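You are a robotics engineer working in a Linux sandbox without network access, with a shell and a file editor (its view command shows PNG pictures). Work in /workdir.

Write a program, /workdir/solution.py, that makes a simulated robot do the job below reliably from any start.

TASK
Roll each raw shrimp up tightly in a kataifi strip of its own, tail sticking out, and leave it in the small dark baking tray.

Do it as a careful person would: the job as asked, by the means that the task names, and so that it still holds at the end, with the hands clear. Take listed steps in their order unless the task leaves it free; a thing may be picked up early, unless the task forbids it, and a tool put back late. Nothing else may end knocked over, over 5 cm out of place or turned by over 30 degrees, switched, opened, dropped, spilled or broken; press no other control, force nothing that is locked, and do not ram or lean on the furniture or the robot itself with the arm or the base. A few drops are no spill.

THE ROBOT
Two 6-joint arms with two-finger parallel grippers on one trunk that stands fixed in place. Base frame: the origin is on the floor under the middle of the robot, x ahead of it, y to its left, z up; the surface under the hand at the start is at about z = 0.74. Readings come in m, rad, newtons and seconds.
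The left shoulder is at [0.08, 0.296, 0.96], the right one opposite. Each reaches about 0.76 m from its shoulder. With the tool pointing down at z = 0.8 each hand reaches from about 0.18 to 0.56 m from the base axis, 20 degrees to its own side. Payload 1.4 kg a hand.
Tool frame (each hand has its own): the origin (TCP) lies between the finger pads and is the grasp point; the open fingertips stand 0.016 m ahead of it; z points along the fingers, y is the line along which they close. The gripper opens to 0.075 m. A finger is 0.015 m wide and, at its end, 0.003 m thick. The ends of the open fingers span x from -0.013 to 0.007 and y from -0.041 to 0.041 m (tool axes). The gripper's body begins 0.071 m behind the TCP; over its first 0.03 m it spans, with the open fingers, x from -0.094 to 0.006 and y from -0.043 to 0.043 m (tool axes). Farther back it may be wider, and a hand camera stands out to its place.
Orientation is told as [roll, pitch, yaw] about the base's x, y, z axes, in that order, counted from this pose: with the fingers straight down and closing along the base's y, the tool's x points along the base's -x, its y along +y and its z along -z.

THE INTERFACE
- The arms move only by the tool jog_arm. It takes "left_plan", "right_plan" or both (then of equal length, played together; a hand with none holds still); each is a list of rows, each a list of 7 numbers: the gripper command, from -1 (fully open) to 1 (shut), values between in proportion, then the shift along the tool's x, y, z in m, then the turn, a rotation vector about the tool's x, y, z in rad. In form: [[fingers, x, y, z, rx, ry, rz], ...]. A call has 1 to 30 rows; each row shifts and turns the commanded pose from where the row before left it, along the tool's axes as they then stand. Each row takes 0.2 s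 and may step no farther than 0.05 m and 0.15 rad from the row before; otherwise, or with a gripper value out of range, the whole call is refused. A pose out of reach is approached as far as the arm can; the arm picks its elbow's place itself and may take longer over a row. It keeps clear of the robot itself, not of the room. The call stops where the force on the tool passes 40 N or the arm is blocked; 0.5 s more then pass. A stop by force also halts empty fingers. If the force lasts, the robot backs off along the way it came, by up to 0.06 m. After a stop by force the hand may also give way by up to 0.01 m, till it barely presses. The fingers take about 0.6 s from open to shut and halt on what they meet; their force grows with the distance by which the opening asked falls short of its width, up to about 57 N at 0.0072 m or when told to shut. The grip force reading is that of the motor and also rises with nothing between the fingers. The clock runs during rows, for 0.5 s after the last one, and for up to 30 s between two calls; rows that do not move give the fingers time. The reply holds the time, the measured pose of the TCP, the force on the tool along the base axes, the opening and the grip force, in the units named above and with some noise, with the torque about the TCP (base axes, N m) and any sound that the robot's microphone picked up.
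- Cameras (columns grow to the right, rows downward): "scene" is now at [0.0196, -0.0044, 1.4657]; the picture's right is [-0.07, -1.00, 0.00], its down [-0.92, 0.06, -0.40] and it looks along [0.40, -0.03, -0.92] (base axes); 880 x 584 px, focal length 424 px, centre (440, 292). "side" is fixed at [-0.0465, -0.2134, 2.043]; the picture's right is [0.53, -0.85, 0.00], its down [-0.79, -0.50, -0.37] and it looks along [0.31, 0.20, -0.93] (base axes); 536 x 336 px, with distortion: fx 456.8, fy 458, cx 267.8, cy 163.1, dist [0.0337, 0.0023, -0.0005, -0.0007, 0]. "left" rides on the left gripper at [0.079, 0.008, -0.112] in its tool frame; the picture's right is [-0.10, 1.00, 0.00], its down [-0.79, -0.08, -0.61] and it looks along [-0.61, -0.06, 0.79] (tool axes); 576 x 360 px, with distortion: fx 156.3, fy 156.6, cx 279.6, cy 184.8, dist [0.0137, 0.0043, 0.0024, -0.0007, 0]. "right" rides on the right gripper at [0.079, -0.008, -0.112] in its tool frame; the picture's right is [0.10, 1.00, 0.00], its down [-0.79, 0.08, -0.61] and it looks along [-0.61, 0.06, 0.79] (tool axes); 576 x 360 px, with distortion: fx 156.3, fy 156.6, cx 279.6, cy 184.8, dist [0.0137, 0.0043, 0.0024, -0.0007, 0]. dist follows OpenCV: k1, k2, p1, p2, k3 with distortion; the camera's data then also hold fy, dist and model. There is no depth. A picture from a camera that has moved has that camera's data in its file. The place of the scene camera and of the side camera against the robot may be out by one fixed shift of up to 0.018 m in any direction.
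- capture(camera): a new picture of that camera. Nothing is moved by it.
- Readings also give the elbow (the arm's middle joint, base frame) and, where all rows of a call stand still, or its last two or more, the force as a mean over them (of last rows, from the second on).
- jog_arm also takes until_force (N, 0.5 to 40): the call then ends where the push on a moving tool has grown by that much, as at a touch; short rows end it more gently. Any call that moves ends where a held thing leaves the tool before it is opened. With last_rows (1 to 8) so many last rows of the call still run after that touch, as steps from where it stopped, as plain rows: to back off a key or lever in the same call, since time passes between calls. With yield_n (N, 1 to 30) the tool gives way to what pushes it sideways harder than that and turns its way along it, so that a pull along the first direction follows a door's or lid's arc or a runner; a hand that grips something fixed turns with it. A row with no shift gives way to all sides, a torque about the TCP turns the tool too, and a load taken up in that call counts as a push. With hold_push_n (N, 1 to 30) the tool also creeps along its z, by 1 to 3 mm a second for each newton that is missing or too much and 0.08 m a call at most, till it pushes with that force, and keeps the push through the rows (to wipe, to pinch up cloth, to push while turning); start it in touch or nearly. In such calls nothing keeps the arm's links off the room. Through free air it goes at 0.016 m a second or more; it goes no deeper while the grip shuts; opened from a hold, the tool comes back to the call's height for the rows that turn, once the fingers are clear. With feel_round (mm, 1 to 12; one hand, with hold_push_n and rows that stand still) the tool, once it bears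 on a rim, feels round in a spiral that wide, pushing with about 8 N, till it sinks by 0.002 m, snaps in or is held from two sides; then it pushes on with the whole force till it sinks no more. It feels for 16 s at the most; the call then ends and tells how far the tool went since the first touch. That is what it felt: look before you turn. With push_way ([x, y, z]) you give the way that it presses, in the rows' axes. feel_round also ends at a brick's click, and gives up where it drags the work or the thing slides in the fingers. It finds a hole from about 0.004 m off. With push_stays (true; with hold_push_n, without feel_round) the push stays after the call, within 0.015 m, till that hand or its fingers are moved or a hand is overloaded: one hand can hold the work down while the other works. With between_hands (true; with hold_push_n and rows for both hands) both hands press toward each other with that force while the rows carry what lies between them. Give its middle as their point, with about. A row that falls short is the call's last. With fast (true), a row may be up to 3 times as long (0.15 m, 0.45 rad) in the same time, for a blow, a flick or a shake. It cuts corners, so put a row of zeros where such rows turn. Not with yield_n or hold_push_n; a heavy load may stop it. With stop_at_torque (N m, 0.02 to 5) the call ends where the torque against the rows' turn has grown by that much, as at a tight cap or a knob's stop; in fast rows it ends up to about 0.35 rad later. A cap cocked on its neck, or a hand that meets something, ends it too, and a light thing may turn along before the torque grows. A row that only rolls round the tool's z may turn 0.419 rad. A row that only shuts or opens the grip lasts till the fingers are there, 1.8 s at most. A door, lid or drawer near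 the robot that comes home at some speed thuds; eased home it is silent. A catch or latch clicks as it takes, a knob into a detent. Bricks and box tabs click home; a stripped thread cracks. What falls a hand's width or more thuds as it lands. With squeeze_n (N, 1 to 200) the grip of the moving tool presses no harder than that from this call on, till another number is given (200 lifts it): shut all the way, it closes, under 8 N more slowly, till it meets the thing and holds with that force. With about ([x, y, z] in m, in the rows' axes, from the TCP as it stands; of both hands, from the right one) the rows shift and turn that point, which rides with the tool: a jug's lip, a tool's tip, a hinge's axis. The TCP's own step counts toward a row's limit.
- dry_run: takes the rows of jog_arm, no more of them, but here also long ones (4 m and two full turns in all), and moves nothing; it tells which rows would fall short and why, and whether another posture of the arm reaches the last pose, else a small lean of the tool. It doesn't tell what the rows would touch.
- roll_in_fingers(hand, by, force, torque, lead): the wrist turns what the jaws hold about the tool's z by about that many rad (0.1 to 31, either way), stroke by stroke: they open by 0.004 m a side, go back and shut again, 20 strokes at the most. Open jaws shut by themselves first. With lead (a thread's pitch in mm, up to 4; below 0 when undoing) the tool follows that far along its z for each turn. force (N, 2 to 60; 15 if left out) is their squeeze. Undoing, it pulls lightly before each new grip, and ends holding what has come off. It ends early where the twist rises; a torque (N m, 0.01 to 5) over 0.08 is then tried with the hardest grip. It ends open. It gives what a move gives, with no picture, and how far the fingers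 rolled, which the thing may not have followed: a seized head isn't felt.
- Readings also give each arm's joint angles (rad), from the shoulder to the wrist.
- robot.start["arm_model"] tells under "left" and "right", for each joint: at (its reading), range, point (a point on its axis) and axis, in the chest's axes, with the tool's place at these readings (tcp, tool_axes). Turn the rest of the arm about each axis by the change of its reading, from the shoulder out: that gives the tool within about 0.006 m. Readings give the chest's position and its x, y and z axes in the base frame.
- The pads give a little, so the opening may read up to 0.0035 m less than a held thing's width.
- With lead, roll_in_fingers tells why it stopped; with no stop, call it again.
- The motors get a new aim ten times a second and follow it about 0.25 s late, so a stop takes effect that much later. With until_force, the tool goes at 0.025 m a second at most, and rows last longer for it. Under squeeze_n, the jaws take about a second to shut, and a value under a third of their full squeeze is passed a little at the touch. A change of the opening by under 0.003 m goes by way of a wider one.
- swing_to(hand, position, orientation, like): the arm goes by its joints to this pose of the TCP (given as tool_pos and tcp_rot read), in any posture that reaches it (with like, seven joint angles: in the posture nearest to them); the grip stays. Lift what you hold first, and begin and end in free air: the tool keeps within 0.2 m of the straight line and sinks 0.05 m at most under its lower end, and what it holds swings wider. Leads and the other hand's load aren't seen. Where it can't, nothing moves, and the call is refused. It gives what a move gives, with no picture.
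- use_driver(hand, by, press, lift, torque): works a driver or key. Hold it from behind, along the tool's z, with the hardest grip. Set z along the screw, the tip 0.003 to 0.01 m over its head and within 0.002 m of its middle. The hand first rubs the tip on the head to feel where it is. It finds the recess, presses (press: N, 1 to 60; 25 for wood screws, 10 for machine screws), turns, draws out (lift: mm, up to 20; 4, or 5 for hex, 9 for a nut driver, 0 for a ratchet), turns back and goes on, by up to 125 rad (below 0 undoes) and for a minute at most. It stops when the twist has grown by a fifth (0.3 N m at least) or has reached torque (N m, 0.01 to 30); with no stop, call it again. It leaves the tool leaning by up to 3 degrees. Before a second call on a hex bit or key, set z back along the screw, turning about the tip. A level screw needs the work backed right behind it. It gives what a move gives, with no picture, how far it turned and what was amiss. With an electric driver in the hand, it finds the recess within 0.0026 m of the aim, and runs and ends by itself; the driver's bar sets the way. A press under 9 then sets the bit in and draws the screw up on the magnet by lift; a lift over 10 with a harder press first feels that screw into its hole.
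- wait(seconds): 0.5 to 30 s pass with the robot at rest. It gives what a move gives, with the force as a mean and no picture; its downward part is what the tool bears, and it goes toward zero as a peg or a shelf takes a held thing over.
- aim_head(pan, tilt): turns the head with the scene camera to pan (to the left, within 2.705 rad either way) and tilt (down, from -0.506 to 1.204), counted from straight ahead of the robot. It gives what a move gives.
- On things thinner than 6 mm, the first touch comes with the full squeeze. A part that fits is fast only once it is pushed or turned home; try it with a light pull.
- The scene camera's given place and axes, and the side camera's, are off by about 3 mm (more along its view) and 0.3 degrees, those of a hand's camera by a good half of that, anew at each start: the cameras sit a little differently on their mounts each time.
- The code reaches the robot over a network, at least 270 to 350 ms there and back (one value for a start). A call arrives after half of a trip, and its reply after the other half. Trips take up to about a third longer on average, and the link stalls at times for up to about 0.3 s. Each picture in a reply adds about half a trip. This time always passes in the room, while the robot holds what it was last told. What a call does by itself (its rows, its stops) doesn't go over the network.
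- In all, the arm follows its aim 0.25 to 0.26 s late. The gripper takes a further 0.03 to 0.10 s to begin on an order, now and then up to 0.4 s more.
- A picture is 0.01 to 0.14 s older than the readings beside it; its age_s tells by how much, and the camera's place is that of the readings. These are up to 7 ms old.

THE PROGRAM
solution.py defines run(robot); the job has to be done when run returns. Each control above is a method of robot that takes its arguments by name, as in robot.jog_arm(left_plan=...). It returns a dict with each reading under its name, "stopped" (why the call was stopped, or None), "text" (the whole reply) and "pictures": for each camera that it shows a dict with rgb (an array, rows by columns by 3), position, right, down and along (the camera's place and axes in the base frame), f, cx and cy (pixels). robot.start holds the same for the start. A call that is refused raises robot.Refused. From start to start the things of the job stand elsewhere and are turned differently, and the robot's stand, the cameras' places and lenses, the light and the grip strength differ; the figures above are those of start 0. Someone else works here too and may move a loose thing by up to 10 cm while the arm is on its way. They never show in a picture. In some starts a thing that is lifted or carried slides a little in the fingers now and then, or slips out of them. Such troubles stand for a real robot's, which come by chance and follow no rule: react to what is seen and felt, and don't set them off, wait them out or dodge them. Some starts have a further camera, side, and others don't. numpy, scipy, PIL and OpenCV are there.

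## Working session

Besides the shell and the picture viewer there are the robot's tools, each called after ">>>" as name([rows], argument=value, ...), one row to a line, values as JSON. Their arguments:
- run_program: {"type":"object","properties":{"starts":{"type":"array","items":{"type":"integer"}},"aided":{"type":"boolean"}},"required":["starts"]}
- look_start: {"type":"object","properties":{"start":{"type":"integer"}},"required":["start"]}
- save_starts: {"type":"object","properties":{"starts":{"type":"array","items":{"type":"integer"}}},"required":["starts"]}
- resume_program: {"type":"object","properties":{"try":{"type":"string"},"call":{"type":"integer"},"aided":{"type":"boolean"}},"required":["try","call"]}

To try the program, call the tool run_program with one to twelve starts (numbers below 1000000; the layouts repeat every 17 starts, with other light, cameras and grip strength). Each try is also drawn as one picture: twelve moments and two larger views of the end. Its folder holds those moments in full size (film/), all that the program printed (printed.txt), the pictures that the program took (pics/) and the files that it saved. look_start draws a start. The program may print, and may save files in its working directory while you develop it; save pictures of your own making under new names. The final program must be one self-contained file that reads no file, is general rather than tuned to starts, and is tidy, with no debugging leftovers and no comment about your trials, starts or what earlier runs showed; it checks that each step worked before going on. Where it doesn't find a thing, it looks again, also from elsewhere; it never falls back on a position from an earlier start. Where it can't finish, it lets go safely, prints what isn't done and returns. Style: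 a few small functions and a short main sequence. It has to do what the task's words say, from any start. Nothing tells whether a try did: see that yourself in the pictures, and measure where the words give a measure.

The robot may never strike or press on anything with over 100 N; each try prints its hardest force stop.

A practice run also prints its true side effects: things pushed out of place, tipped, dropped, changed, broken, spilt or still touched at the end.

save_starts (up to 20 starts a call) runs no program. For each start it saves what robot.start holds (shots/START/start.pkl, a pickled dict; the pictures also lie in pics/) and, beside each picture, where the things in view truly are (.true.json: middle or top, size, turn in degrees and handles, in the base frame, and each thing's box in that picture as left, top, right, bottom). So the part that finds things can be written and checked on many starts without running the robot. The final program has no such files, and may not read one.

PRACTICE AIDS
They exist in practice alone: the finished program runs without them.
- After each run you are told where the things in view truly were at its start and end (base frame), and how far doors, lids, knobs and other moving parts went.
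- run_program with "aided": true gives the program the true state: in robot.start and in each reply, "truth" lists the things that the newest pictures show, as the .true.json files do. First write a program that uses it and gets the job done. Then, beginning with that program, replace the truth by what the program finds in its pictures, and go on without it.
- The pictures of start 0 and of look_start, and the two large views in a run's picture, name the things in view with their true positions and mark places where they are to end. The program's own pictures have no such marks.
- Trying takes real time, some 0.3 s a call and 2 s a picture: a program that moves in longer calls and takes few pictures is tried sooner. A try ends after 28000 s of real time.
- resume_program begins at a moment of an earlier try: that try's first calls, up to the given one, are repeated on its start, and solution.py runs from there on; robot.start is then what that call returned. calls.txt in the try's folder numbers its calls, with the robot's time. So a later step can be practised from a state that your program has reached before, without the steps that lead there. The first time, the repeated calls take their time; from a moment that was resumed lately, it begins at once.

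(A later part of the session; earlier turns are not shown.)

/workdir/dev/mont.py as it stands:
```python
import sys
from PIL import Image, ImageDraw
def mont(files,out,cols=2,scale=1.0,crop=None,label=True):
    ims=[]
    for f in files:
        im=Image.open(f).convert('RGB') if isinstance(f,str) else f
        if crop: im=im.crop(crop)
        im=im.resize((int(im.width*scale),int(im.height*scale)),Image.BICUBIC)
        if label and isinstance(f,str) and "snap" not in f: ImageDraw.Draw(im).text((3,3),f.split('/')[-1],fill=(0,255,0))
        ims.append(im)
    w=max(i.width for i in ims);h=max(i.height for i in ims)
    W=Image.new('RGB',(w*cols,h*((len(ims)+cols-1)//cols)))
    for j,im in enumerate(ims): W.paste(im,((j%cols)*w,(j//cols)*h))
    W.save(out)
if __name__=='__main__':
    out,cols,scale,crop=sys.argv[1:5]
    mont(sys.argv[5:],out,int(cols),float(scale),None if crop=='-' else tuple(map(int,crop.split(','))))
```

>>> run_program(starts=[0,3,4,10,16,5,13,8,1,2,11,12], aided=true)

```text
start 0: the program ran to its end; ended at 630 s after 333 calls; force stops 1, the hardest at 40 N; side effects: none; picture: runs/032_start0/film.png
truly, at the start (base frame, m): small dark baking tray top [0.34, -0.235, 0.744], turned -90.0 degrees; buttered kataifi strip middle [0.333, 0.093, 0.763], its own corners [[0.219, 0.114, 0.761], [0.218, 0.074, 0.761], [0.449, 0.074, 0.763], [0.449, 0.109, 0.763]], 100% lying open; buttered kataifi strip middle [0.331, -0.037, 0.763], its own corners [[0.216, -0.017, 0.761], [0.217, -0.054, 0.761], [0.445, -0.058, 0.763], [0.448, -0.019, 0.763]], 100% lying open; straightened raw shrimp middle [0.297, 0.328, 0.755], turned -34.0 degrees; straightened raw shrimp middle [0.473, 0.328, 0.75], turned -76.0 degrees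; pastry board middle [0.363, 0.027, 0.751], turned -91.0 degrees; blue shrimp dish middle [0.289, 0.304, 0.746], turned -83.0 degrees; small dark baking tray middle [0.34, -0.235, 0.747], turned -90.0 degrees; recipe leaflet middle [0.612, 0.05, 0.873], turned -89.0 degrees
truly, at the end (base frame, m): small dark baking tray top [0.339, -0.239, 0.744], turned -91.0 degrees; buttered kataifi strip middle [0.39, -0.165, 0.765], its own corners [[0.378, -0.182, 0.745], [0.418, -0.181, 0.745], [0.403, -0.168, 0.779], [0.368, -0.168, 0.774]], 34% lying open; buttered kataifi strip middle [0.408, -0.169, 0.768], its own corners [[0.414, -0.189, 0.747], [0.441, -0.187, 0.753], [0.408, -0.186, 0.78], [0.373, -0.172, 0.781]], 36% lying open; straightened raw shrimp middle [0.371, -0.176, 0.76], turned -4.0 degrees; straightened raw shrimp middle [0.473, 0.328, 0.75], turned -76.0 degrees; blue shrimp dish middle [0.289, 0.304, 0.746], turned -83.0 degrees; small dark baking tray middle [0.339, -0.239, 0.747], turned -91.0 degrees; sealed dough carton middle [0.6, -0.328, 0.765], turned -94.0 degrees; pastry board middle [0.363, 0.027, 0.751], turned -91.0 degrees

start 3: the program ran to its end; ended at 1135 s after 590 calls; force stops 0; side effects: none; picture: runs/032_start3/film.png
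truly, at the start (base frame, m): small dark baking tray top [0.39, -0.235, 0.744], turned -90.0 degrees; buttered kataifi strip middle [0.331, 0.101, 0.763], its own corners [[0.218, 0.131, 0.761], [0.214, 0.091, 0.761], [0.445, 0.074, 0.763], [0.448, 0.109, 0.763]], 100% lying open; buttered kataifi strip middle [0.319, -0.028, 0.763], its own corners [[0.206, 0.001, 0.761], [0.204, -0.036, 0.761], [0.431, -0.057, 0.763], [0.437, -0.018, 0.763]], 100% lying open; straightened raw shrimp middle [0.261, 0.316, 0.755], turned 139.0 degrees; straightened raw shrimp middle [0.376, 0.314, 0.755], turned 96.0 degrees; pastry board middle [0.356, 0.033, 0.751], turned -95.0 degrees; blue shrimp dish middle [0.304, 0.334, 0.746], turned -88.0 degrees; small dark baking tray middle [0.39, -0.235, 0.747], turned -90.0 degrees; recipe leaflet middle [0.666, 0.046, 0.873], turned -91.0 degrees
truly, at the end (base frame, m): small dark baking tray top [0.389, -0.252, 0.744], turned -89.0 degrees; buttered kataifi strip middle [0.445, -0.185, 0.759], its own corners [[0.461, -0.197, 0.745], [0.487, -0.187, 0.757], [0.454, -0.175, 0.761], [0.424, -0.185, 0.747]], 32% lying open; buttered kataifi strip middle [0.37, -0.311, 0.756], its own corners [[0.402, -0.263, 0.745], [0.365, -0.261, 0.745], [0.348, -0.31, 0.749], [0.386, -0.304, 0.756]], 41% lying open; straightened raw shrimp middle [0.349, -0.321, 0.758], turned 3.0 degrees; straightened raw shrimp middle [0.413, -0.187, 0.761], turned -4.0 degrees; blue shrimp dish middle [0.304, 0.334, 0.746], turned -88.0 degrees; small dark baking tray middle [0.389, -0.252, 0.747], turned -89.0 degrees; pastry board middle [0.356, 0.033, 0.751], turned -95.0 degrees; sealed dough carton middle [0.65, -0.328, 0.765], turned -94.0 degrees

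start 4: the program ran to its end; ended at 889 s after 457 calls; force stops 0; side effects: none; picture: runs/032_start4/film.png
truly, at the start (base frame, m): small dark baking tray top [0.39, -0.285, 0.744], turned -90.0 degrees; buttered kataifi strip middle [0.345, 0.072, 0.763], its own corners [[0.231, 0.097, 0.761], [0.229, 0.057, 0.761], [0.459, 0.049, 0.763], [0.461, 0.085, 0.763]], 100% lying open; buttered kataifi strip middle [0.338, -0.058, 0.763], its own corners [[0.224, -0.033, 0.761], [0.224, -0.071, 0.761], [0.451, -0.082, 0.763], [0.455, -0.043, 0.763]], 100% lying open; straightened raw shrimp middle [0.513, 0.231, 0.75], turned 90.0 degrees; straightened raw shrimp middle [0.391, 0.283, 0.755], turned -66.0 degrees; pastry board middle [0.372, 0.005, 0.751], turned -93.0 degrees; blue shrimp dish middle [0.383, 0.312, 0.746], turned -96.0 degrees; small dark baking tray middle [0.39, -0.285, 0.747], turned -90.0 degrees; recipe leaflet middle [0.655, 0.033, 0.873], turned -91.0 degrees
truly, at the end (base frame, m): small dark baking tray top [0.388, -0.296, 0.744], turned -88.0 degrees; buttered kataifi strip middle [0.323, -0.034, 0.767], its own corners [[0.31, -0.146, 0.763], [0.35, -0.144, 0.763], [0.336, 0.016, 0.786], [0.305, 0.034, 0.791]], 93% lying open; buttered kataifi strip middle [0.341, -0.337, 0.757], its own corners [[0.357, -0.291, 0.745], [0.32, -0.294, 0.747], [0.318, -0.335, 0.749], [0.348, -0.335, 0.77]], 36% lying open; straightened raw shrimp middle [0.298, 0.032, 0.775], turned 2.0 degrees; straightened raw shrimp middle [0.361, -0.345, 0.759], turned 179.0 degrees; blue shrimp dish middle [0.383, 0.312, 0.746], turned -96.0 degrees; small dark baking tray middle [0.388, -0.296, 0.747], turned -88.0 degrees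; pastry board middle [0.373, 0.005, 0.751], turned -93.0 degrees; sealed dough carton middle [0.65, -0.378, 0.765], turned -94.0 degrees

start 10: the program ran to its end; ended at 921 s after 514 calls; force stops 0; side effects: none; picture: runs/032_start10/film.png
truly, at the start (base frame, m): small dark baking tray top [0.39, -0.335, 0.744], turned -90.0 degrees; buttered kataifi strip middle [0.318, 0.009, 0.763], its own corners [[0.201, 0.02, 0.761], [0.204, -0.02, 0.761], [0.434, -0.001, 0.763], [0.432, 0.035, 0.763]], 100% lying open; buttered kataifi strip middle [0.326, -0.121, 0.763], its own corners [[0.21, -0.11, 0.761], [0.214, -0.147, 0.761], [0.441, -0.132, 0.763], [0.441, -0.093, 0.763]], 100% lying open; straightened raw shrimp middle [0.255, 0.18, 0.75], turned -62.0 degrees; straightened raw shrimp middle [0.569, 0.24, 0.75], turned -107.0 degrees; blue shrimp dish middle [0.39, 0.22, 0.746], turned -90.0 degrees; pastry board middle [0.353, -0.054, 0.751], turned -86.0 degrees; small dark baking tray middle [0.39, -0.335, 0.747], turned -90.0 degrees; recipe leaflet middle [0.617, -0.04, 0.873], turned -91.0 degrees
truly, at the end (base frame, m): small dark baking tray top [0.391, -0.338, 0.744], turned -89.0 degrees; buttered kataifi strip middle [0.349, -0.056, 0.773], its own corners [[0.346, -0.013, 0.763], [0.32, -0.044, 0.763], [0.348, -0.082, 0.791], [0.347, -0.05, 0.791]], 35% lying open; buttered kataifi strip middle [0.335, -0.401, 0.76], its own corners [[0.341, -0.39, 0.745], [0.304, -0.396, 0.745], [0.32, -0.398, 0.751], [0.358, -0.394, 0.749]], 22% lying open; straightened raw shrimp middle [0.358, -0.401, 0.761], turned 176.0 degrees; straightened raw shrimp middle [0.323, -0.069, 0.772], turned -101.0 degrees; small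 dark baking tray middle [0.391, -0.338, 0.747], turned -89.0 degrees; blue shrimp dish middle [0.39, 0.22, 0.746], turned -90.0 degrees; pastry board middle [0.353, -0.054, 0.751], turned -86.0 degrees; sealed dough carton middle [0.65, -0.428, 0.765], turned -94.0 degrees

start 16: the program ran to its end; ended at 1504 s after 787 calls; force stops 0; side effects: none; picture: runs/032_start16/film.png
truly, at the start (base frame, m): small dark baking tray top [0.34, -0.285, 0.744], turned -90.0 degrees; buttered kataifi strip middle [0.296, 0.056, 0.763], its own corners [[0.181, 0.077, 0.761], [0.18, 0.037, 0.761], [0.411, 0.038, 0.763], [0.412, 0.073, 0.763]], 100% lying open; buttered kataifi strip middle [0.294, -0.074, 0.763], its own corners [[0.179, -0.053, 0.761], [0.18, -0.09, 0.761], [0.407, -0.094, 0.763], [0.41, -0.055, 0.763]], 100% lying open; straightened raw shrimp middle [0.239, 0.249, 0.755], turned 101.0 degrees; straightened raw shrimp middle [0.443, 0.348, 0.75], turned -69.0 degrees; pastry board middle [0.326, -0.009, 0.751], turned -91.0 degrees; blue shrimp dish middle [0.245, 0.277, 0.746], turned -83.0 degrees; small dark baking tray middle [0.34, -0.285, 0.747], turned -90.0 degrees; recipe leaflet middle [0.6, 0.057, 0.873], turned -89.0 degrees
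truly, at the end (base frame, m): small dark baking tray top [0.343, -0.286, 0.744], turned -89.0 degrees; buttered kataifi strip middle [0.402, -0.22, 0.76], its own corners [[0.405, -0.233, 0.745], [0.442, -0.231, 0.751], [0.405, -0.216, 0.773], [0.377, -0.207, 0.753]], 30% lying open; buttered kataifi strip middle [0.302, -0.348, 0.757], its own corners [[0.348, -0.337, 0.745], [0.311, -0.336, 0.745], [0.268, -0.346, 0.772], [0.302, -0.34, 0.761]], 38% lying open; straightened raw shrimp middle [0.311, -0.354, 0.756], turned -178.0 degrees; straightened raw shrimp middle [0.372, -0.22, 0.756], turned -4.0 degrees; blue shrimp dish middle [0.245, 0.277, 0.746], turned -83.0 degrees; small dark baking tray middle [0.343, -0.286, 0.747], turned -89.0 degrees; sealed dough carton middle [0.6, -0.378, 0.765], turned -94.0 degrees; pastry board middle [0.326, -0.009, 0.751], turned -91.0 degrees

start 5: the program ran to its end; ended at 1027 s after 523 calls; force stops 0; side effects: none; picture: runs/032_start5/film.png
truly, at the start (base frame, m): small dark baking tray top [0.44, -0.335, 0.744], turned -90.0 degrees; buttered kataifi strip middle [0.381, 0.023, 0.763], its own corners [[0.271, 0.061, 0.761], [0.264, 0.022, 0.761], [0.492, -0.013, 0.763], [0.498, 0.023, 0.763]], 100% lying open; buttered kataifi strip middle [0.36, -0.105, 0.763], its own corners [[0.249, -0.067, 0.761], [0.245, -0.104, 0.761], [0.469, -0.142, 0.763], [0.477, -0.104, 0.763]], 100% lying open; straightened raw shrimp middle [0.41, 0.221, 0.755], turned -42.0 degrees; straightened raw shrimp middle [0.53, 0.255, 0.75], turned 73.0 degrees; blue shrimp dish middle [0.367, 0.244, 0.746], turned -90.0 degrees; pastry board middle [0.401, -0.046, 0.751], turned -100.0 degrees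; small dark baking tray middle [0.44, -0.335, 0.747], turned -90.0 degrees; recipe leaflet middle [0.713, 0.026, 0.873], turned -89.0 degrees
truly, at the end (base frame, m): small dark baking tray top [0.437, -0.325, 0.744], turned -90.0 degrees; buttered kataifi strip middle [0.486, -0.385, 0.759], its own corners [[0.468, -0.399, 0.755], [0.502, -0.379, 0.751], [0.512, -0.373, 0.747], [0.477, -0.37, 0.745]], 24% lying open; buttered kataifi strip middle [0.384, -0.272, 0.755], its own corners [[0.403, -0.272, 0.745], [0.369, -0.259, 0.751], [0.345, -0.28, 0.747], [0.384, -0.276, 0.748]], 38% lying open; straightened raw shrimp middle [0.413, -0.271, 0.76], turned -175.0 degrees; straightened raw shrimp middle [0.468, -0.385, 0.761], turned 8.0 degrees; blue shrimp dish middle [0.367, 0.244, 0.746], turned -90.0 degrees; small dark baking tray middle [0.437, -0.325, 0.747], turned -90.0 degrees; pastry board middle [0.406, -0.047, 0.751], turned -99.0 degrees

start 13: the program ran to its end; ended at 260 s after 148 calls; force stops 0; side effects: none; picture: runs/032_start13/film.png
truly, at the start (base frame, m): small dark baking tray top [0.39, -0.185, 0.744], turned -90.0 degrees; buttered kataifi strip middle [0.36, 0.178, 0.763], its own corners [[0.245, 0.201, 0.761], [0.244, 0.161, 0.761], [0.475, 0.157, 0.763], [0.476, 0.192, 0.763]], 100% lying open; buttered kataifi strip middle [0.355, 0.048, 0.763], its own corners [[0.24, 0.071, 0.761], [0.241, 0.034, 0.761], [0.468, 0.025, 0.763], [0.472, 0.064, 0.763]], 100% lying open; straightened raw shrimp middle [0.335, 0.368, 0.756], turned -42.0 degrees; straightened raw shrimp middle [0.426, 0.38, 0.755], turned -85.0 degrees; pastry board middle [0.388, 0.112, 0.751], turned -92.0 degrees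; blue shrimp dish middle [0.392, 0.376, 0.746], turned -81.0 degrees; small dark baking tray middle [0.39, -0.185, 0.747], turned -90.0 degrees; recipe leaflet middle [0.65, 0.107, 0.873], turned -88.0 degrees
truly, at the end (base frame, m): small dark baking tray top [0.39, -0.185, 0.744], turned -90.0 degrees; buttered kataifi strip middle [0.36, 0.178, 0.763], its own corners [[0.245, 0.201, 0.761], [0.244, 0.161, 0.761], [0.475, 0.157, 0.763], [0.476, 0.192, 0.763]], 100% lying open; buttered kataifi strip middle [0.334, 0.05, 0.762], its own corners [[0.237, 0.069, 0.741], [0.243, 0.033, 0.742], [0.443, 0.025, 0.763], [0.448, 0.063, 0.763]], 100% lying open; straightened raw shrimp middle [0.311, 0.069, 0.772], turned -91.0 degrees; straightened raw shrimp middle [0.426, 0.38, 0.755], turned -85.0 degrees; pastry board middle [0.388, 0.112, 0.751], turned -92.0 degrees; small dark baking tray middle [0.39, -0.185, 0.747], turned -90.0 degrees; recipe leaflet middle [0.65, 0.107, 0.873], turned -88.0 degrees; blue shrimp dish middle [0.392, 0.376, 0.746], turned -81.0 degrees; sealed dough carton middle [0.65, -0.278, 0.765], turned -94.0 degrees
EXC

start 8: the program ran to its end; ended at 350 s after 206 calls; force stops 0; side effects: none; picture: runs/032_start8/film.png
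truly, at the start (base frame, m): small dark baking tray top [0.39, -0.335, 0.744], turned -90.0 degrees; buttered kataifi strip middle [0.368, -0.009, 0.763], its own corners [[0.252, 0.006, 0.761], [0.253, -0.034, 0.761], [0.484, -0.023, 0.763], [0.483, 0.013, 0.763]], 100% lying open; buttered kataifi strip middle [0.372, -0.139, 0.763], its own corners [[0.256, -0.125, 0.761], [0.259, -0.162, 0.761], [0.487, -0.154, 0.763], [0.487, -0.115, 0.763]], 100% lying open; straightened raw shrimp middle [0.335, 0.216, 0.755], turned 37.0 degrees; straightened raw shrimp middle [0.461, 0.174, 0.75], turned -122.0 degrees; blue shrimp dish middle [0.314, 0.199, 0.746], turned -84.0 degrees; pastry board middle [0.401, -0.073, 0.751], turned -88.0 degrees; small dark baking tray middle [0.39, -0.335, 0.747], turned -90.0 degrees; recipe leaflet middle [0.656, -0.032, 0.873], turned -88.0 degrees
truly, at the end (base frame, m): small dark baking tray top [0.39, -0.335, 0.744], turned -90.0 degrees; buttered kataifi strip middle [0.368, -0.01, 0.763], its own corners [[0.252, 0.006, 0.761], [0.253, -0.034, 0.761], [0.484, -0.023, 0.763], [0.483, 0.013, 0.763]], 100% lying open; buttered kataifi strip middle [0.372, -0.139, 0.767], its own corners [[0.321, -0.105, 0.763], [0.334, -0.139, 0.764], [0.469, -0.155, 0.763], [0.463, -0.117, 0.763]], 80% lying open; straightened raw shrimp middle [0.387, -0.103, 0.77], turned -97.0 degrees; straightened raw shrimp middle [0.461, 0.174, 0.75], turned -122.0 degrees; blue shrimp dish middle [0.314, 0.199, 0.746], turned -84.0 degrees; small dark baking tray middle [0.39, -0.335, 0.747], turned -90.0 degrees; pastry board middle [0.401, -0.074, 0.751], turned -88.0 degrees; sealed dough carton middle [0.65, -0.428, 0.765], turned -94.0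 degrees
Not done: the shrimp will not lie across its strip

start 1: the program ran to its end; ended at 7 s after 4 calls; force stops 0; side effects: none; picture: runs/032_start1/film.png
truly, at the start (base frame, m): small dark baking tray top [0.49, -0.285, 0.744], turned -90.0 degrees; buttered kataifi strip middle [0.483, 0.05, 0.763], its own corners [[0.368, 0.068, 0.761], [0.368, 0.028, 0.761], [0.599, 0.034, 0.763], [0.598, 0.07, 0.763]], 100% lying open; buttered kataifi strip middle [0.484, -0.08, 0.763], its own corners [[0.368, -0.062, 0.761], [0.371, -0.099, 0.761], [0.598, -0.097, 0.763], [0.6, -0.058, 0.763]], 100% lying open; straightened raw shrimp middle [0.324, 0.179, 0.75], turned -88.0 degrees; straightened raw shrimp middle [0.537, 0.289, 0.755], turned -134.0 degrees; pastry board middle [0.515, -0.015, 0.751], turned -89.0 degrees; small dark baking tray middle [0.49, -0.285, 0.747], turned -90.0 degrees; blue shrimp dish middle [0.536, 0.257, 0.746], turned -112.0 degrees
truly, at the end (base frame, m): small dark baking tray top [0.49, -0.285, 0.744], turned -90.0 degrees; buttered kataifi strip middle [0.483, 0.05, 0.763], its own corners [[0.368, 0.068, 0.761], [0.368, 0.028, 0.761], [0.599, 0.034, 0.763], [0.598, 0.07, 0.763]], 100% lying open; buttered kataifi strip middle [0.484, -0.08, 0.763], its own corners [[0.368, -0.062, 0.761], [0.371, -0.099, 0.761], [0.598, -0.097, 0.763], [0.6, -0.058, 0.763]], 100% lying open; straightened raw shrimp middle [0.324, 0.179, 0.75], turned -88.0 degrees; straightened raw shrimp middle [0.537, 0.289, 0.755], turned -134.0 degrees; small dark baking tray middle [0.49, -0.285, 0.747], turned -90.0 degrees; blue shrimp dish middle [0.536, 0.257, 0.746], turned -112.0 degrees
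EXC

start 2: the program ran to its end; ended at 48 s after 25 calls; force stops 0; side effects: none; picture: runs/032_start2/film.png
truly, at the start (base frame, m): small dark baking tray top [0.49, -0.385, 0.744], turned -90.0 degrees; buttered kataifi strip middle [0.463, -0.051, 0.763], its own corners [[0.349, -0.026, 0.761], [0.347, -0.066, 0.761], [0.577, -0.074, 0.763], [0.579, -0.038, 0.763]], 100% lying open; buttered kataifi strip middle [0.457, -0.181, 0.763], its own corners [[0.342, -0.156, 0.761], [0.342, -0.194, 0.761], [0.569, -0.205, 0.763], [0.573, -0.166, 0.763]], 100% lying open; straightened raw shrimp middle [0.664, 0.167, 0.75], turned -136.0 degrees; straightened raw shrimp middle [0.418, 0.185, 0.755], turned 17.0 degrees; blue shrimp dish middle [0.434, 0.151, 0.746], turned -98.0 degrees; pastry board middle [0.491, -0.117, 0.751], turned -93.0 degrees; small dark baking tray middle [0.49, -0.385, 0.747], turned -90.0 degrees
truly, at the end (base frame, m): small dark baking tray top [0.49, -0.385, 0.744], turned -90.0 degrees; buttered kataifi strip middle [0.463, -0.051, 0.763], its own corners [[0.349, -0.026, 0.761], [0.347, -0.066, 0.761], [0.577, -0.074, 0.763], [0.579, -0.038, 0.763]], 100% lying open; buttered kataifi strip middle [0.457, -0.181, 0.763], its own corners [[0.342, -0.156, 0.761], [0.342, -0.194, 0.761], [0.569, -0.205, 0.763], [0.573, -0.166, 0.763]], 100% lying open; straightened raw shrimp middle [0.664, 0.167, 0.75], turned -136.0 degrees; straightened raw shrimp middle [0.418, 0.185, 0.755], turned 17.0 degrees; blue shrimp dish middle [0.434, 0.151, 0.746], turned -98.0 degrees; small dark baking tray middle [0.49, -0.385, 0.747], turned -90.0 degrees
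EXC

start 11: the program ran to its end; ended at 1225 s after 638 calls; force stops 0; side effects: none; picture: runs/032_start11/film.png
truly, at the start (base frame, m): small dark baking tray top [0.44, -0.335, 0.744], turned -90.0 degrees; buttered kataifi strip middle [0.388, -0.001, 0.763], its own corners [[0.272, -0.003, 0.761], [0.279, -0.042, 0.761], [0.505, 0.002, 0.763], [0.499, 0.038, 0.763]], 100% lying open; buttered kataifi strip middle [0.411, -0.129, 0.763], its own corners [[0.294, -0.131, 0.761], [0.303, -0.167, 0.761], [0.526, -0.127, 0.763], [0.522, -0.089, 0.763]], 100% lying open; straightened raw shrimp middle [0.29, 0.175, 0.75], turned -66.0 degrees; straightened raw shrimp middle [0.424, 0.272, 0.755], turned 19.0 degrees; pastry board middle [0.43, -0.06, 0.751], turned -80.0 degrees; blue shrimp dish middle [0.443, 0.225, 0.746], turned -90.0 degrees; small dark baking tray middle [0.44, -0.335, 0.747], turned -90.0 degrees; recipe leaflet middle [0.71, -0.05, 0.873], turned -91.0 degrees
truly, at the end (base frame, m): small dark baking tray top [0.442, -0.347, 0.744], turned -91.0 degrees; buttered kataifi strip middle [0.496, -0.371, 0.751], its own corners [[0.466, -0.401, 0.749], [0.504, -0.394, 0.749], [0.541, -0.296, 0.745], [0.508, -0.284, 0.747]], 69% lying open; buttered kataifi strip middle [0.42, -0.282, 0.759], its own corners [[0.446, -0.276, 0.747], [0.409, -0.276, 0.75], [0.402, -0.291, 0.745], [0.441, -0.292, 0.745]], 23% lying open; straightened raw shrimp middle [0.399, -0.283, 0.76], turned -7.0 degrees; straightened raw shrimp middle [0.475, -0.407, 0.756], turned -1.0 degrees; small dark baking tray middle [0.442, -0.347, 0.747], turned -91.0 degrees; blue shrimp dish middle [0.443, 0.225, 0.746], turned -90.0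 degrees; pastry board middle [0.431, -0.06, 0.751], turned -80.0 degrees

start 12: the program ran to its end; ended at 1344 s after 697 calls; force stops 0; side effects: none; picture: runs/032_start12/film.png
truly, at the start (base frame, m): small dark baking tray top [0.44, -0.185, 0.744], turned -90.0 degrees; buttered kataifi strip middle [0.413, 0.173, 0.763], its own corners [[0.298, 0.193, 0.761], [0.297, 0.153, 0.761], [0.528, 0.155, 0.763], [0.529, 0.191, 0.763]], 100% lying open; buttered kataifi strip middle [0.412, 0.043, 0.763], its own corners [[0.296, 0.063, 0.761], [0.298, 0.026, 0.761], [0.525, 0.023, 0.763], [0.528, 0.062, 0.763]], 100% lying open; straightened raw shrimp middle [0.524, 0.391, 0.75], turned -124.0 degrees; straightened raw shrimp middle [0.39, 0.378, 0.755], turned -96.0 degrees; blue shrimp dish middle [0.356, 0.381, 0.746], turned -92.0 degrees; pastry board middle [0.443, 0.108, 0.751], turned -91.0 degrees; small dark baking tray middle [0.44, -0.185, 0.747], turned -90.0 degrees; recipe leaflet middle [0.704, 0.091, 0.873], turned -90.0 degrees
truly, at the end (base frame, m): small dark baking tray top [0.438, -0.18, 0.744], turned -91.0 degrees; buttered kataifi strip middle [0.496, -0.247, 0.76], its own corners [[0.466, -0.256, 0.769], [0.506, -0.251, 0.771], [0.535, -0.239, 0.745], [0.502, -0.23, 0.751]], 28% lying open; buttered kataifi strip middle [0.39, -0.112, 0.761], its own corners [[0.409, -0.11, 0.772], [0.372, -0.108, 0.773], [0.374, -0.125, 0.745], [0.413, -0.127, 0.746]], 21% lying open; straightened raw shrimp middle [0.472, -0.247, 0.759], turned 8.0 degrees; straightened raw shrimp middle [0.406, -0.113, 0.762], turned 180.0 degrees; blue shrimp dish middle [0.356, 0.381, 0.746], turned -92.0 degrees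; small dark baking tray middle [0.438, -0.18, 0.747], turned -91.0 degrees; pastry board middle [0.443, 0.108, 0.751], turned -91.0 degrees
```

```bash
cd /workdir; for n in 0 3 4 10; do echo == $n; grep -v "^cal" runs/032_start$n/log.txt | awk '/^g[0-9]/{printf "%s %s %s %s %s | ",$1,$4,$6,$8,$9; next}{print}' | cut -c1-900; done
```

```text
== 0
{'lift': 0.003, 'press': 0}
pick [-34.   0.  10.] floor 0.6 w20.6
pick [ 0.  0. 10.] floor -0.2 w20.6
laid w75 tip68,62 s65,0,13 y3 a80 r66 o-0 L165,-0,-1
pinch floor 1.3
held right -5 5 w4 tip13,5 s65,0,13 y3 a85 r59 o-1 L165,-0,-1
folded w12 tip91,42 s65,0,13 y3 a199 r21 o5 L164,-0,-1
tray floor 1.2
carry right [-5.  0. 25. 10.] floor 1.6
STOP right stopped in row 2 (right hand): the force on the tool passed its limit at 40 N (the reading []
pinched w18 tip-2,18 s-2,-1,13 y2 a177 r19 o8 L166,-8,-3
STOP right stopped in row 6 (right hand): the held thing left the tool; the commanded pose is now the []
over w0 tip32,17 s278,-89,30 y-71 a160 r25 o4 L3,160,16
left w6 tip25,28 s278,-89,30 y-71 a160 r25 o4 L3,160,16
STOP right  ["ow 7 (row 7: the arm would meet the robot's body; short by 0.002 m and 0.07 rad)"]
t223
pick [-71.   0.  10.] floor 2.7 w20.6
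laid w75 tip68,62 s68,3,14 y4 a166 r24 o5 L110,119,1
pinch floor -1.8
held left -5 5 w2 tip10,2 s68,2,14 y4 a166 r24 o6 L110,120,1
folded w12 tip95,41 s80,3,14 y0 a231 r22 o6 L97,119,1
carry left [ -5. -20. -10.  10.] floor -1.5
pinched w29 tip-0,13 s4,-3,14 y-2 a259 r19 o5 L93,119,2
over w29 tip15,20 s11,-5,21 y4 a255 r17 o6 L86,47,22
left w35 tip-3,38 s-2,-3,13 y0 a255 r20 o6 L84,38,20
tray floor 1.1
carry right [-5.  0. 25. 10.] floor 3.4
pinched w28 tip2,13 s-0,-4,11 y1 a274 r16 o7 L84,39,17
over w28 tip29,22 s28,-5,22 y-3 a306 r17 o8 L129,48,15
left w34 tip25,35 s16,-5,14 y-4 a290 r16 o8 L133,45,12
g30 s15,-4,14 a330 o9 L122,42,11 | g29 s14,-3,18 a332 o1 L124,18,-0 | g29 s16,-1,17 a354 o2 L115,13,-0 | g29 s22,-2,17 a60 o4 L99,12,-0 | g33 s22,-3,15 a104 o3 L81,10,-0 | g35 s31,-4,27 a155 o0 L53,13,-0 | g35 s22,6,17 a152 o6 L50,26,11 | g35 s34,-4,29 a173 o3 L30,36,10 | g35 s33,-3,27 a176 o-8 L18,11,-0 | g39 s24,-2,15 a159 o2 L16,37,6 | g37 s24,0,15 a150 o-6 L4,6,-0 | t620
== 3
{'lift': 0.001, 'press': 0}
STOP left  ["w 3 (row 3: the arm would meet the robot's body; short by 0.01 m and 0.017 rad)"]
STOP left  ["w 1 (row 1: the arm would meet the robot's body; short by 0.003 m and 0.017 rad)"]
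pick [-41.   0.  10.] floor 20.1 w37.8
STOP left  ["w 3 (row 3: the arm would meet the robot's body; short by 0.01 m and 0.017 rad)"]
STOP left  ["w 1 (row 1: the arm would meet the robot's body; short by 0.004 m and 0.017 rad)"]
pick [-41.   0.  10.] floor 21.3 w38.2
STOP left  ["w 3 (row 3: the arm would meet the robot's body; short by 0.01 m and 0.017 rad)"]
STOP left  ["w 2 (row 2: the arm would meet the robot's body; short by 0.009 m and 0.017 rad)"]
pick [-44.   0.  10.] floor 17.0 w37.8
STOP left  ["w 4 (row 4: the arm would meet the robot's body; short by 0.004 m and 0.017 rad)"]
STOP left  ["w 1 (row 1: the arm would meet the robot's body; short by 0.003 m and 0.017 rad)"]
pick [-49.   0.  10.] floor 9.0 w21.1
pick [-4.  0. 10.] floor 0.5 w21.1
laid w75 tip69,61 s70,1,13 y2 a80 r71 o-1 L159,-1,-1
pinch floor -1.2
held right -5 5 w4 tip13,2 s70,1,13 y2 a84 r66 o2 L159,-1,-1
folded w12 tip100,40 s70,1,13 y1 a239 r24 o2 L159,-1,-1
tray floor -2.3
carry right [-5.  0. 25. 10.] floor -0.7
pinched w26 tip-1,12 s-2,-1,14 y1 a234 r16 o-1 L161,-3,-0
over w27 tip26,20 s28,-1,23 y0 a263 r16 o-1 L155,-7,12
left w33 tip23,34 s15,-4,15 y0 a270 r18 o-2 L155,-4,17
g27 s14,-3,15 a297 o0 L149,-6,9 | g25 s12,-0,17 a312 o-1 L146,-7,3 | g28 s12,1,18 a336 o-2 L138,-8,3 | g25 s19,-0,18 a34 o-2 L124,-7,3 | g25 s15,1,17 a86 o-2 L111,-8,3 | g29 s17,1,17 a123 o-2 L101,-7,3 | g27 s19,-0,15 a189 o0 L85,-7,3 | g28 s12,2,14 a218 o1 L76,-13,3 | g30 s9,-4,15 a243 o3 L70,-7,3 | g30 s12,-2,16 a289 o3 L61,-11,3 | g27 s2,-2,16 a285 o2 L60,-14,3 | g28 s0,-4,16 a285 o4 L61,-12,3 | g28 s-1,-3,16 a284 o3 L60,-13,3 | g28 s-2,-0,16 a287 o2 L60,-16,3 | g28 s-2,1,16 a285 o1 L60,-16,3 | g28 s0,-0,16 a289 o3 L59,-15,3 | g28 s0,1,16 a294 o2 L59,-16,3 | g28 s-1,-2,16 a293 o4 L58,-13,3 | g28 s0,-1,16 a299 o3 L57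,-13,3 | g27 s-1,-1,17 a301 o3 L57,-13,3 | t647
pick [96.  0. 10.] floor 1.2 w20.7
pick [-5.  0. 10.] floor 1.2 w21.1
laid w75 tip66,61 s67,1,13 y2 a80 r68 o-1 L164,-1,-1
pinch floor -1.4
held left -5 5 w4 tip11,2 s67,0,13 y2 a85 r56 o-0 L164,-0,-1
folded w12 tip95,41 s68,0,12 y1 a235 r22 o2 L163,-0,-1
carry left [ -5. -20. -10.  10.] floor -1.3
pinched w26 tip-1,12 s1,-1,13 y0 a234 r15 o2 L162,-3,0
over w26 tip15,22 s12,-3,21 y8 a224 r15 o4 L167,-2,2
left w32 tip-4,36 s3,-4,13 y3 a229 r14 o5 L166,0,2
tray floor -2.5
carry right [-5.  0. 25. 15.] floor 2.3
pinched w25 tip-2,14 s-0,-2,10 y1 a228 r16 o4 L166,-6,-1
over w25 tip29,22 s30,-3,21 y3 a247 r14 o5 L153,18,17
left w31 tip24,33 s14,-1,16 y0 a234 r15 o4 L156,19,21
g26 s12,-3,17 a278 o6 L149,20,15 | g25 s13,-2,16 a299 o3 L143,19,7 | g24 s12,-0,18 a328 o4 L136,16,7 | g25 s14,-3,19 a330 o5 L129,20,7 | g24 s19,-4,19 a26 o6 L117,22,7 | g27 s23,-5,15 a102 o6 L100,21,7 | g28 s18,-5,16 a151 o5 L86,23,7 | g26 s17,-7,17 a196 o4 L73,27,7 | g27 s18,-5,17 a231 o3 L59,33,7 | g30 s19,-5,17 a267 o4 L45,35,9 | g29 s16,-3,21 a314 o4 L35,36,9 | g29 s21,-4,21 a9 o6 L17,38,9 | g29 s22,-5,20 a50 o6 L4,40,10 | t1125
== 4
{'lift': 0.003, 'press': 0.001}
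pick [-66.   0.  10.] floor 4.5 w20.9
pick [-1.  0. 10.] floor 0.7 w20.5
laid w75 tip68,61 s68,-0,13 y2 a80 r69 o0 L161,0,-1
pinch floor 1.0
held right -5 5 w4 tip11,4 s68,-0,13 y2 a83 r61 o2 L161,0,-1
folded w12 tip95,42 s68,-0,13 y1 a235 r19 o7 L161,0,-1
tray floor 0.7
carry right [-5.  0. 25. 10.] floor 0.8
pinched w26 tip-3,12 s-0,-4,12 y0 a226 r12 o6 L161,-2,-2
over w27 tip28,21 s28,-7,19 y-4 a251 r14 o5 L154,-2,9
left w33 tip24,34 s14,-8,12 y-1 a249 r17 o6 L155,-5,14
g28 s13,-5,12 a281 o7 L149,-10,8 | g24 s8,-4,14 a307 o8 L142,-8,1 | g26 s10,-5,14 a320 o9 L139,-7,1 | g24 s13,-4,15 a357 o9 L129,-5,1 | g26 s10,-2,16 a23 o8 L123,-6,1 | g27 s14,-3,14 a69 o7 L113,-3,1 | g28 s11,-3,13 a111 o7 L104,-1,1 | g28 s8,-2,13 a133 o6 L98,1,1 | g27 s6,-2,13 a147 o6 L95,1,1 | g27 s3,-3,14 a156 o6 L93,2,1 | g27 s3,-3,14 a148 o6 L92,2,1 | g26 s2,-3,13 a154 o6 L90,2,1 | g26 s2,-2,14 a152 o6 L88,1,1 | g27 s3,-4,13 a155 o6 L87,3,1 | g27 s4,-5,14 a152 o6 L85,4,1 | g27 s4,-5,13 a149 o6 L85,4,1 | g27 s4,-5,13 a151 o6 L83,4,1 | g27 s6,-4,14 a155 o7 L82,2,1 | g27 s13,-4,14 a192 o7 L73,2,1 | g26 s17,-2,15 a250 o7 L58,2,1 | t596
STOP right  ["ow 1 (row 1: the arm would meet the robot's body; short by 0.005 m and 0.035 rad)"]
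STOP right  ["ow 1 (row 1: the arm would meet the robot's body; short by 0.005 m and 0.035 rad)"]
pick [85.  0. 10.] floor -0.1 w20.9
pick [-4.  0. 10.] floor 0.8 w20.9
laid w75 tip66,61 s78,6,13 y8 a81 r79 o-6 L153,-6,-1
pick [-84.   0.  10.] floor 3.0 w20.9
laid w75 tip67,62 s68,1,13 y0 a80 r69 o-1 L163,-1,-1
STOP right  ["ow 1 (row 1: the arm would meet the robot's body; short by 0.006 m and 0.035 rad)"]
STOP right  ["ow 1 (row 1: the arm would meet the robot's body; short by 0.005 m and 0.035 rad)"]
pinch floor 1.2
held left -5 5 w3 tip9,5 s68,1,13 y0 a79 r64 o-0 L163,-1,-1
folded w12 tip96,41 s68,-0,12 y1 a256 r18 o1 L163,0,-1
STOP right  ["ow 1 (row 1: the arm would meet the robot's body; short by 0.006 m and 0.035 rad)"]
STOP right  ["ow 1 (row 1: the arm would meet the robot's body; short by 0.006 m and 0.035 rad)"]
carry left [ -5. -20. -10.  10.] floor 1.3
pinched w27 tip-1,13 s0,0,12 y2 a240 r14 o1 L163,-3,-2
over w27 tip16,21 s14,-0,19 y8 a238 r15 o2 L166,16,-4
left w33 tip-4,35 s-5,-2,13 y4 a210 r16 o2 L177,19,1
STOP right  ["ow 1 (row 1: the arm would meet the robot's body; short by 0.006 m and 0.052 rad)"]
STOP right  ["ow 1 (row 1: the arm would meet the robot's body; short by 0.007 m and 0.052 rad)"]
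STOP right  ["ow 1 (row 1: the arm would meet the robot's body; short by 0.006 m and 0.052 rad)"]
STOP right  ["ow 1 (row 1: the arm would meet the robot's body; short by 0.006 m and 0.052 rad)"]
tray floor 49.3
STOP right  ["ow 1 (row 1: the arm would meet the robot's body; short by 0.009 m and 0.07 rad)"]
STOP right  ["ow 1 (row 1: the arm would meet the robot's body; short by 0.006 m and 0.052 rad)"]
STOP right  ["ow 1 (row 1: the arm would meet the robot's body; short by 0.003 m and 0.052 rad)"]
STOP right  ["ow 1 (row 1: the arm would meet the robot's body; short by 0.004 m and 0.052 rad)"]
carry right [-5.  0. 25. 10.] floor 31.3
STOP right  ["ow 1 (row 1: the arm would meet the robot's body; short by 0.004 m and 0.052 rad)"]
STOP right  ["ow 1 (row 1: the arm would meet the robot's body; short by 0.004 m and 0.052 rad)"]
STOP right  ["ow 2 (row 2: the arm would meet the robot's body; short by 0.005 m and 0.017 rad)"]
pinched w0 tip17,12 s-0,-1,-18 y2 a210 r16 o2 L178,12,-30
over w0 tip37,22 s129,-101,-34 y-3 a93 r10 o-7 L-52,0,-47
left w6 tip34,23 s129,-101,-34 y-3 a93 r10 o-7 L-52,0,-47
t880
== 10
{'lift': 0.001, 'press': 0.001}
pick [-62.   0.  10.] floor -3.1 w20.9
pick [ 4.  0. 10.] floor 0.8 w20.7
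laid w75 tip61,62 s59,-4,12 y-1 a79 r60 o4 L167,4,-1
pick [-88.   0.  15.] floor 4.5 w20.2
laid w75 tip61,62 s57,-3,12 y7 a79 r58 o3 L164,3,-1
pick [-80.   0.  15.] floor 3.7 w20.4
laid w75 tip70,61 s80,-1,12 y0 a82 r81 o1 L142,1,-1
pick [-88.   0.  10.] floor 5.2 w20.5
laid w75 tip68,59 s66,-3,12 y0 a81 r67 o3 L159,3,-1
pinch floor -2.1
held right -5 5 w4 tip10,1 s66,-3,12 y0 a81 r62 o4 L159,3,-1
folded w12 tip93,42 s72,-3,12 y0 a219 r22 o5 L153,3,-1
tray floor -2.9
carry right [-5.  0. 25. 10.] floor -1.7
pinched w23 tip-4,12 s0,-2,14 y-1 a186 r19 o3 L153,3,1
over w22 tip30,22 s31,-2,22 y0 a211 r21 o3 L148,-5,13
left w28 tip24,32 s15,-4,15 y-4 a188 r22 o6 L156,-3,16
g24 s18,1,14 a248 o2 L143,-8,6 | g24 s5,-0,14 a270 o2 L140,0,4 | g25 s6,-2,14 a279 o1 L139,1,4 | g24 s6,-3,14 a285 o0 L136,3,4 | g25 s7,-4,15 a289 o-1 L133,4,4 | g25 s5,-3,16 a292 o-1 L131,4,4 | g25 s7,-4,16 a293 o-1 L130,5,4 | g25 s9,-3,17 a298 o-1 L126,3,4 | g26 s14,-2,18 a321 o-1 L116,3,4 | g26 s13,1,20 a3 o-2 L106,-0,4 | g28 s16,1,18 a47 o-1 L93,1,4 | g30 s15,2,19 a82 o0 L83,3,4 | g27 s15,2,19 a146 o-1 L69,10,4 | g27 s12,5,19 a180 o-2 L58,10,4 | g31 s16,2,18 a217 o-2 L45,12,4 | g31 s11,3,18 a248 o-3 L37,13,4 | g31 s11,3,19 a268 o-3 L29,14,4 | g29 s11,2,20 a292 o-2 L23,16,4 | g28 s13,4,20 a324 o-2 L13,16,4 | g30 s17,1,20 a342 o-2 L7,15,4 | STOP right  ["ow 12 (row 12: the arm would meet the robot's body; short by 0.004 m and 0.017 rad)"]
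t687
STOP right  ["ow 1 (row 1: the arm would meet the robot's body; short by 0.005 m and 0.017 rad)"]
STOP right  ["ow 1 (row 1: the arm would meet the robot's body; short by 0.007 m and 0.035 rad)"]
pick [-107.    0.   10.] floor -7.1 w21.3
pick [ 4.  0. 10.] floor 1.2 w20.7
laid w75 tip65,61 s68,5,13 y-1 a80 r69 o-5 L163,-5,-1
pick [-87.   0.  10.] floor 1.8 w21.0
laid w75 tip66,60 s68,-0,13 y0 a80 r69 o0 L163,0,-1
STOP right  ["ow 1 (row 1: the arm would meet the robot's body; short by 0.005 m and 0.017 rad)"]
STOP right  ["ow 1 (row 1: the arm would meet the robot's body; short by 0.008 m and 0.035 rad)"]
pinch floor -0.9
held left -5 5 w4 tip12,2 s68,-0,13 y0 a87 r59 o3 L163,0,-1
folded w12 tip93,42 s68,-0,13 y-1 a221 r24 o3 L163,0,-1
STOP right  ["ow 1 (row 1: the arm would meet the robot's body; short by 0.005 m and 0.017 rad)"]
STOP right  ["ow 1 (row 1: the arm would meet the robot's body; short by 0.007 m and 0.035 rad)"]
carry left [ -5. -35. -10.  10.] floor -0.8
pinched w25 tip-3,13 s1,-2,14 y0 a199 r19 o3 L162,3,-0
STOP left stopped in row 10 (left hand): the held thing left the tool; the commanded pose is now the []
over w0 tip9,21 s53,-4,10 y74 a132 r29 o30 L-60,18,1
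left w6 tip-6,36 s53,-4,10 y74 a132 r29 o30 L-60,18,1
STOP right  ["ow 1 (row 1: the arm would meet the robot's body; short by 0.007 m and 0.052 rad)"]
STOP right  ["ow 1 (row 1: the arm would meet the robot's body; short by 0.008 m and 0.052 rad)"]
STOP right  ["ow 1 (row 1: the arm would meet the robot's body; short by 0.007 m and 0.052 rad)"]
STOP right  ["ow 1 (row 1: the arm would meet the robot's body; short by 0.007 m and 0.052 rad)"]
tray floor 47.2
STOP right  ["ow 1 (row 1: the arm would meet the robot's body; short by 0.007 m and 0.07 rad)"]
STOP right  ["ow 1 (row 1: the arm would meet the robot's body; short by 0.008 m and 0.07 rad)"]
STOP right  ["ow 1 (row 1: the arm would meet the robot's body; short by 0.006 m and 0.052 rad)"]
STOP right  ["ow 1 (row 1: the arm would meet the robot's body; short by 0.006 m and 0.052 rad)"]
carry right [-15. -20.  25.  10.] floor 28.8
STOP right  ["ow 1 (row 1: the arm would meet the robot's body; short by 0.007 m and 0.052 rad)"]
STOP right  ["ow 1 (row 1: the arm would meet the robot's body; short by 0.006 m and 0.035 rad)"]
STOP right  ["ow 1 (row 1: the arm would meet the robot's body; short by 0.004 m and 0.017 rad)"]
STOP right  ["ow 1 (row 1: the arm would meet the robot's body; short by 0.003 m and 0.017 rad)"]
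pinched w0 tip239,2 s-9,-12,-19 y37 a184 r19 o37 L-36,51,-28
STOP right  ["ow 1 (row 1: the arm would meet the robot's body; short by 0.006 m and 0.035 rad)"]
STOP right  ["ow 1 (row 1: the arm would meet the robot's body; short by 0.008 m and 0.052 rad)"]
STOP right  ["ow 1 (row 1: the arm would meet the robot's body; short by 0.006 m and 0.052 rad)"]
STOP right  ["ow 1 (row 1: the arm would meet the robot's body; short by 0.006 m and 0.052 rad)"]
over w0 tip145,2 s143,-107,-30 y-4 a18 r12 o2 L-7,-14,-46
STOP right  ["ow 1 (row 1: the arm would meet the robot's body; short by 0.005 m and 0.035 rad)"]
STOP right  ["ow 1 (row 1: the arm would meet the robot's body; short by 0.006 m and 0.035 rad)"]
left w6 tip145,2 s143,-107,-30 y-4 a18 r12 o2 L-7,-14,-46
STOP right  ["ow 1 (row 1: the arm would meet the robot's body; short by 0.007 m and 0.07 rad)"]
STOP right  ["ow 1 (row 1: the arm would meet the robot's body; short by 0.006 m and 0.035 rad)"]
t912
```

```bash
cd /workdir; python3 dev/mont.py v/a.png 5 1 - runs/032_start*/snap*.png
```

```text
(no output)
```

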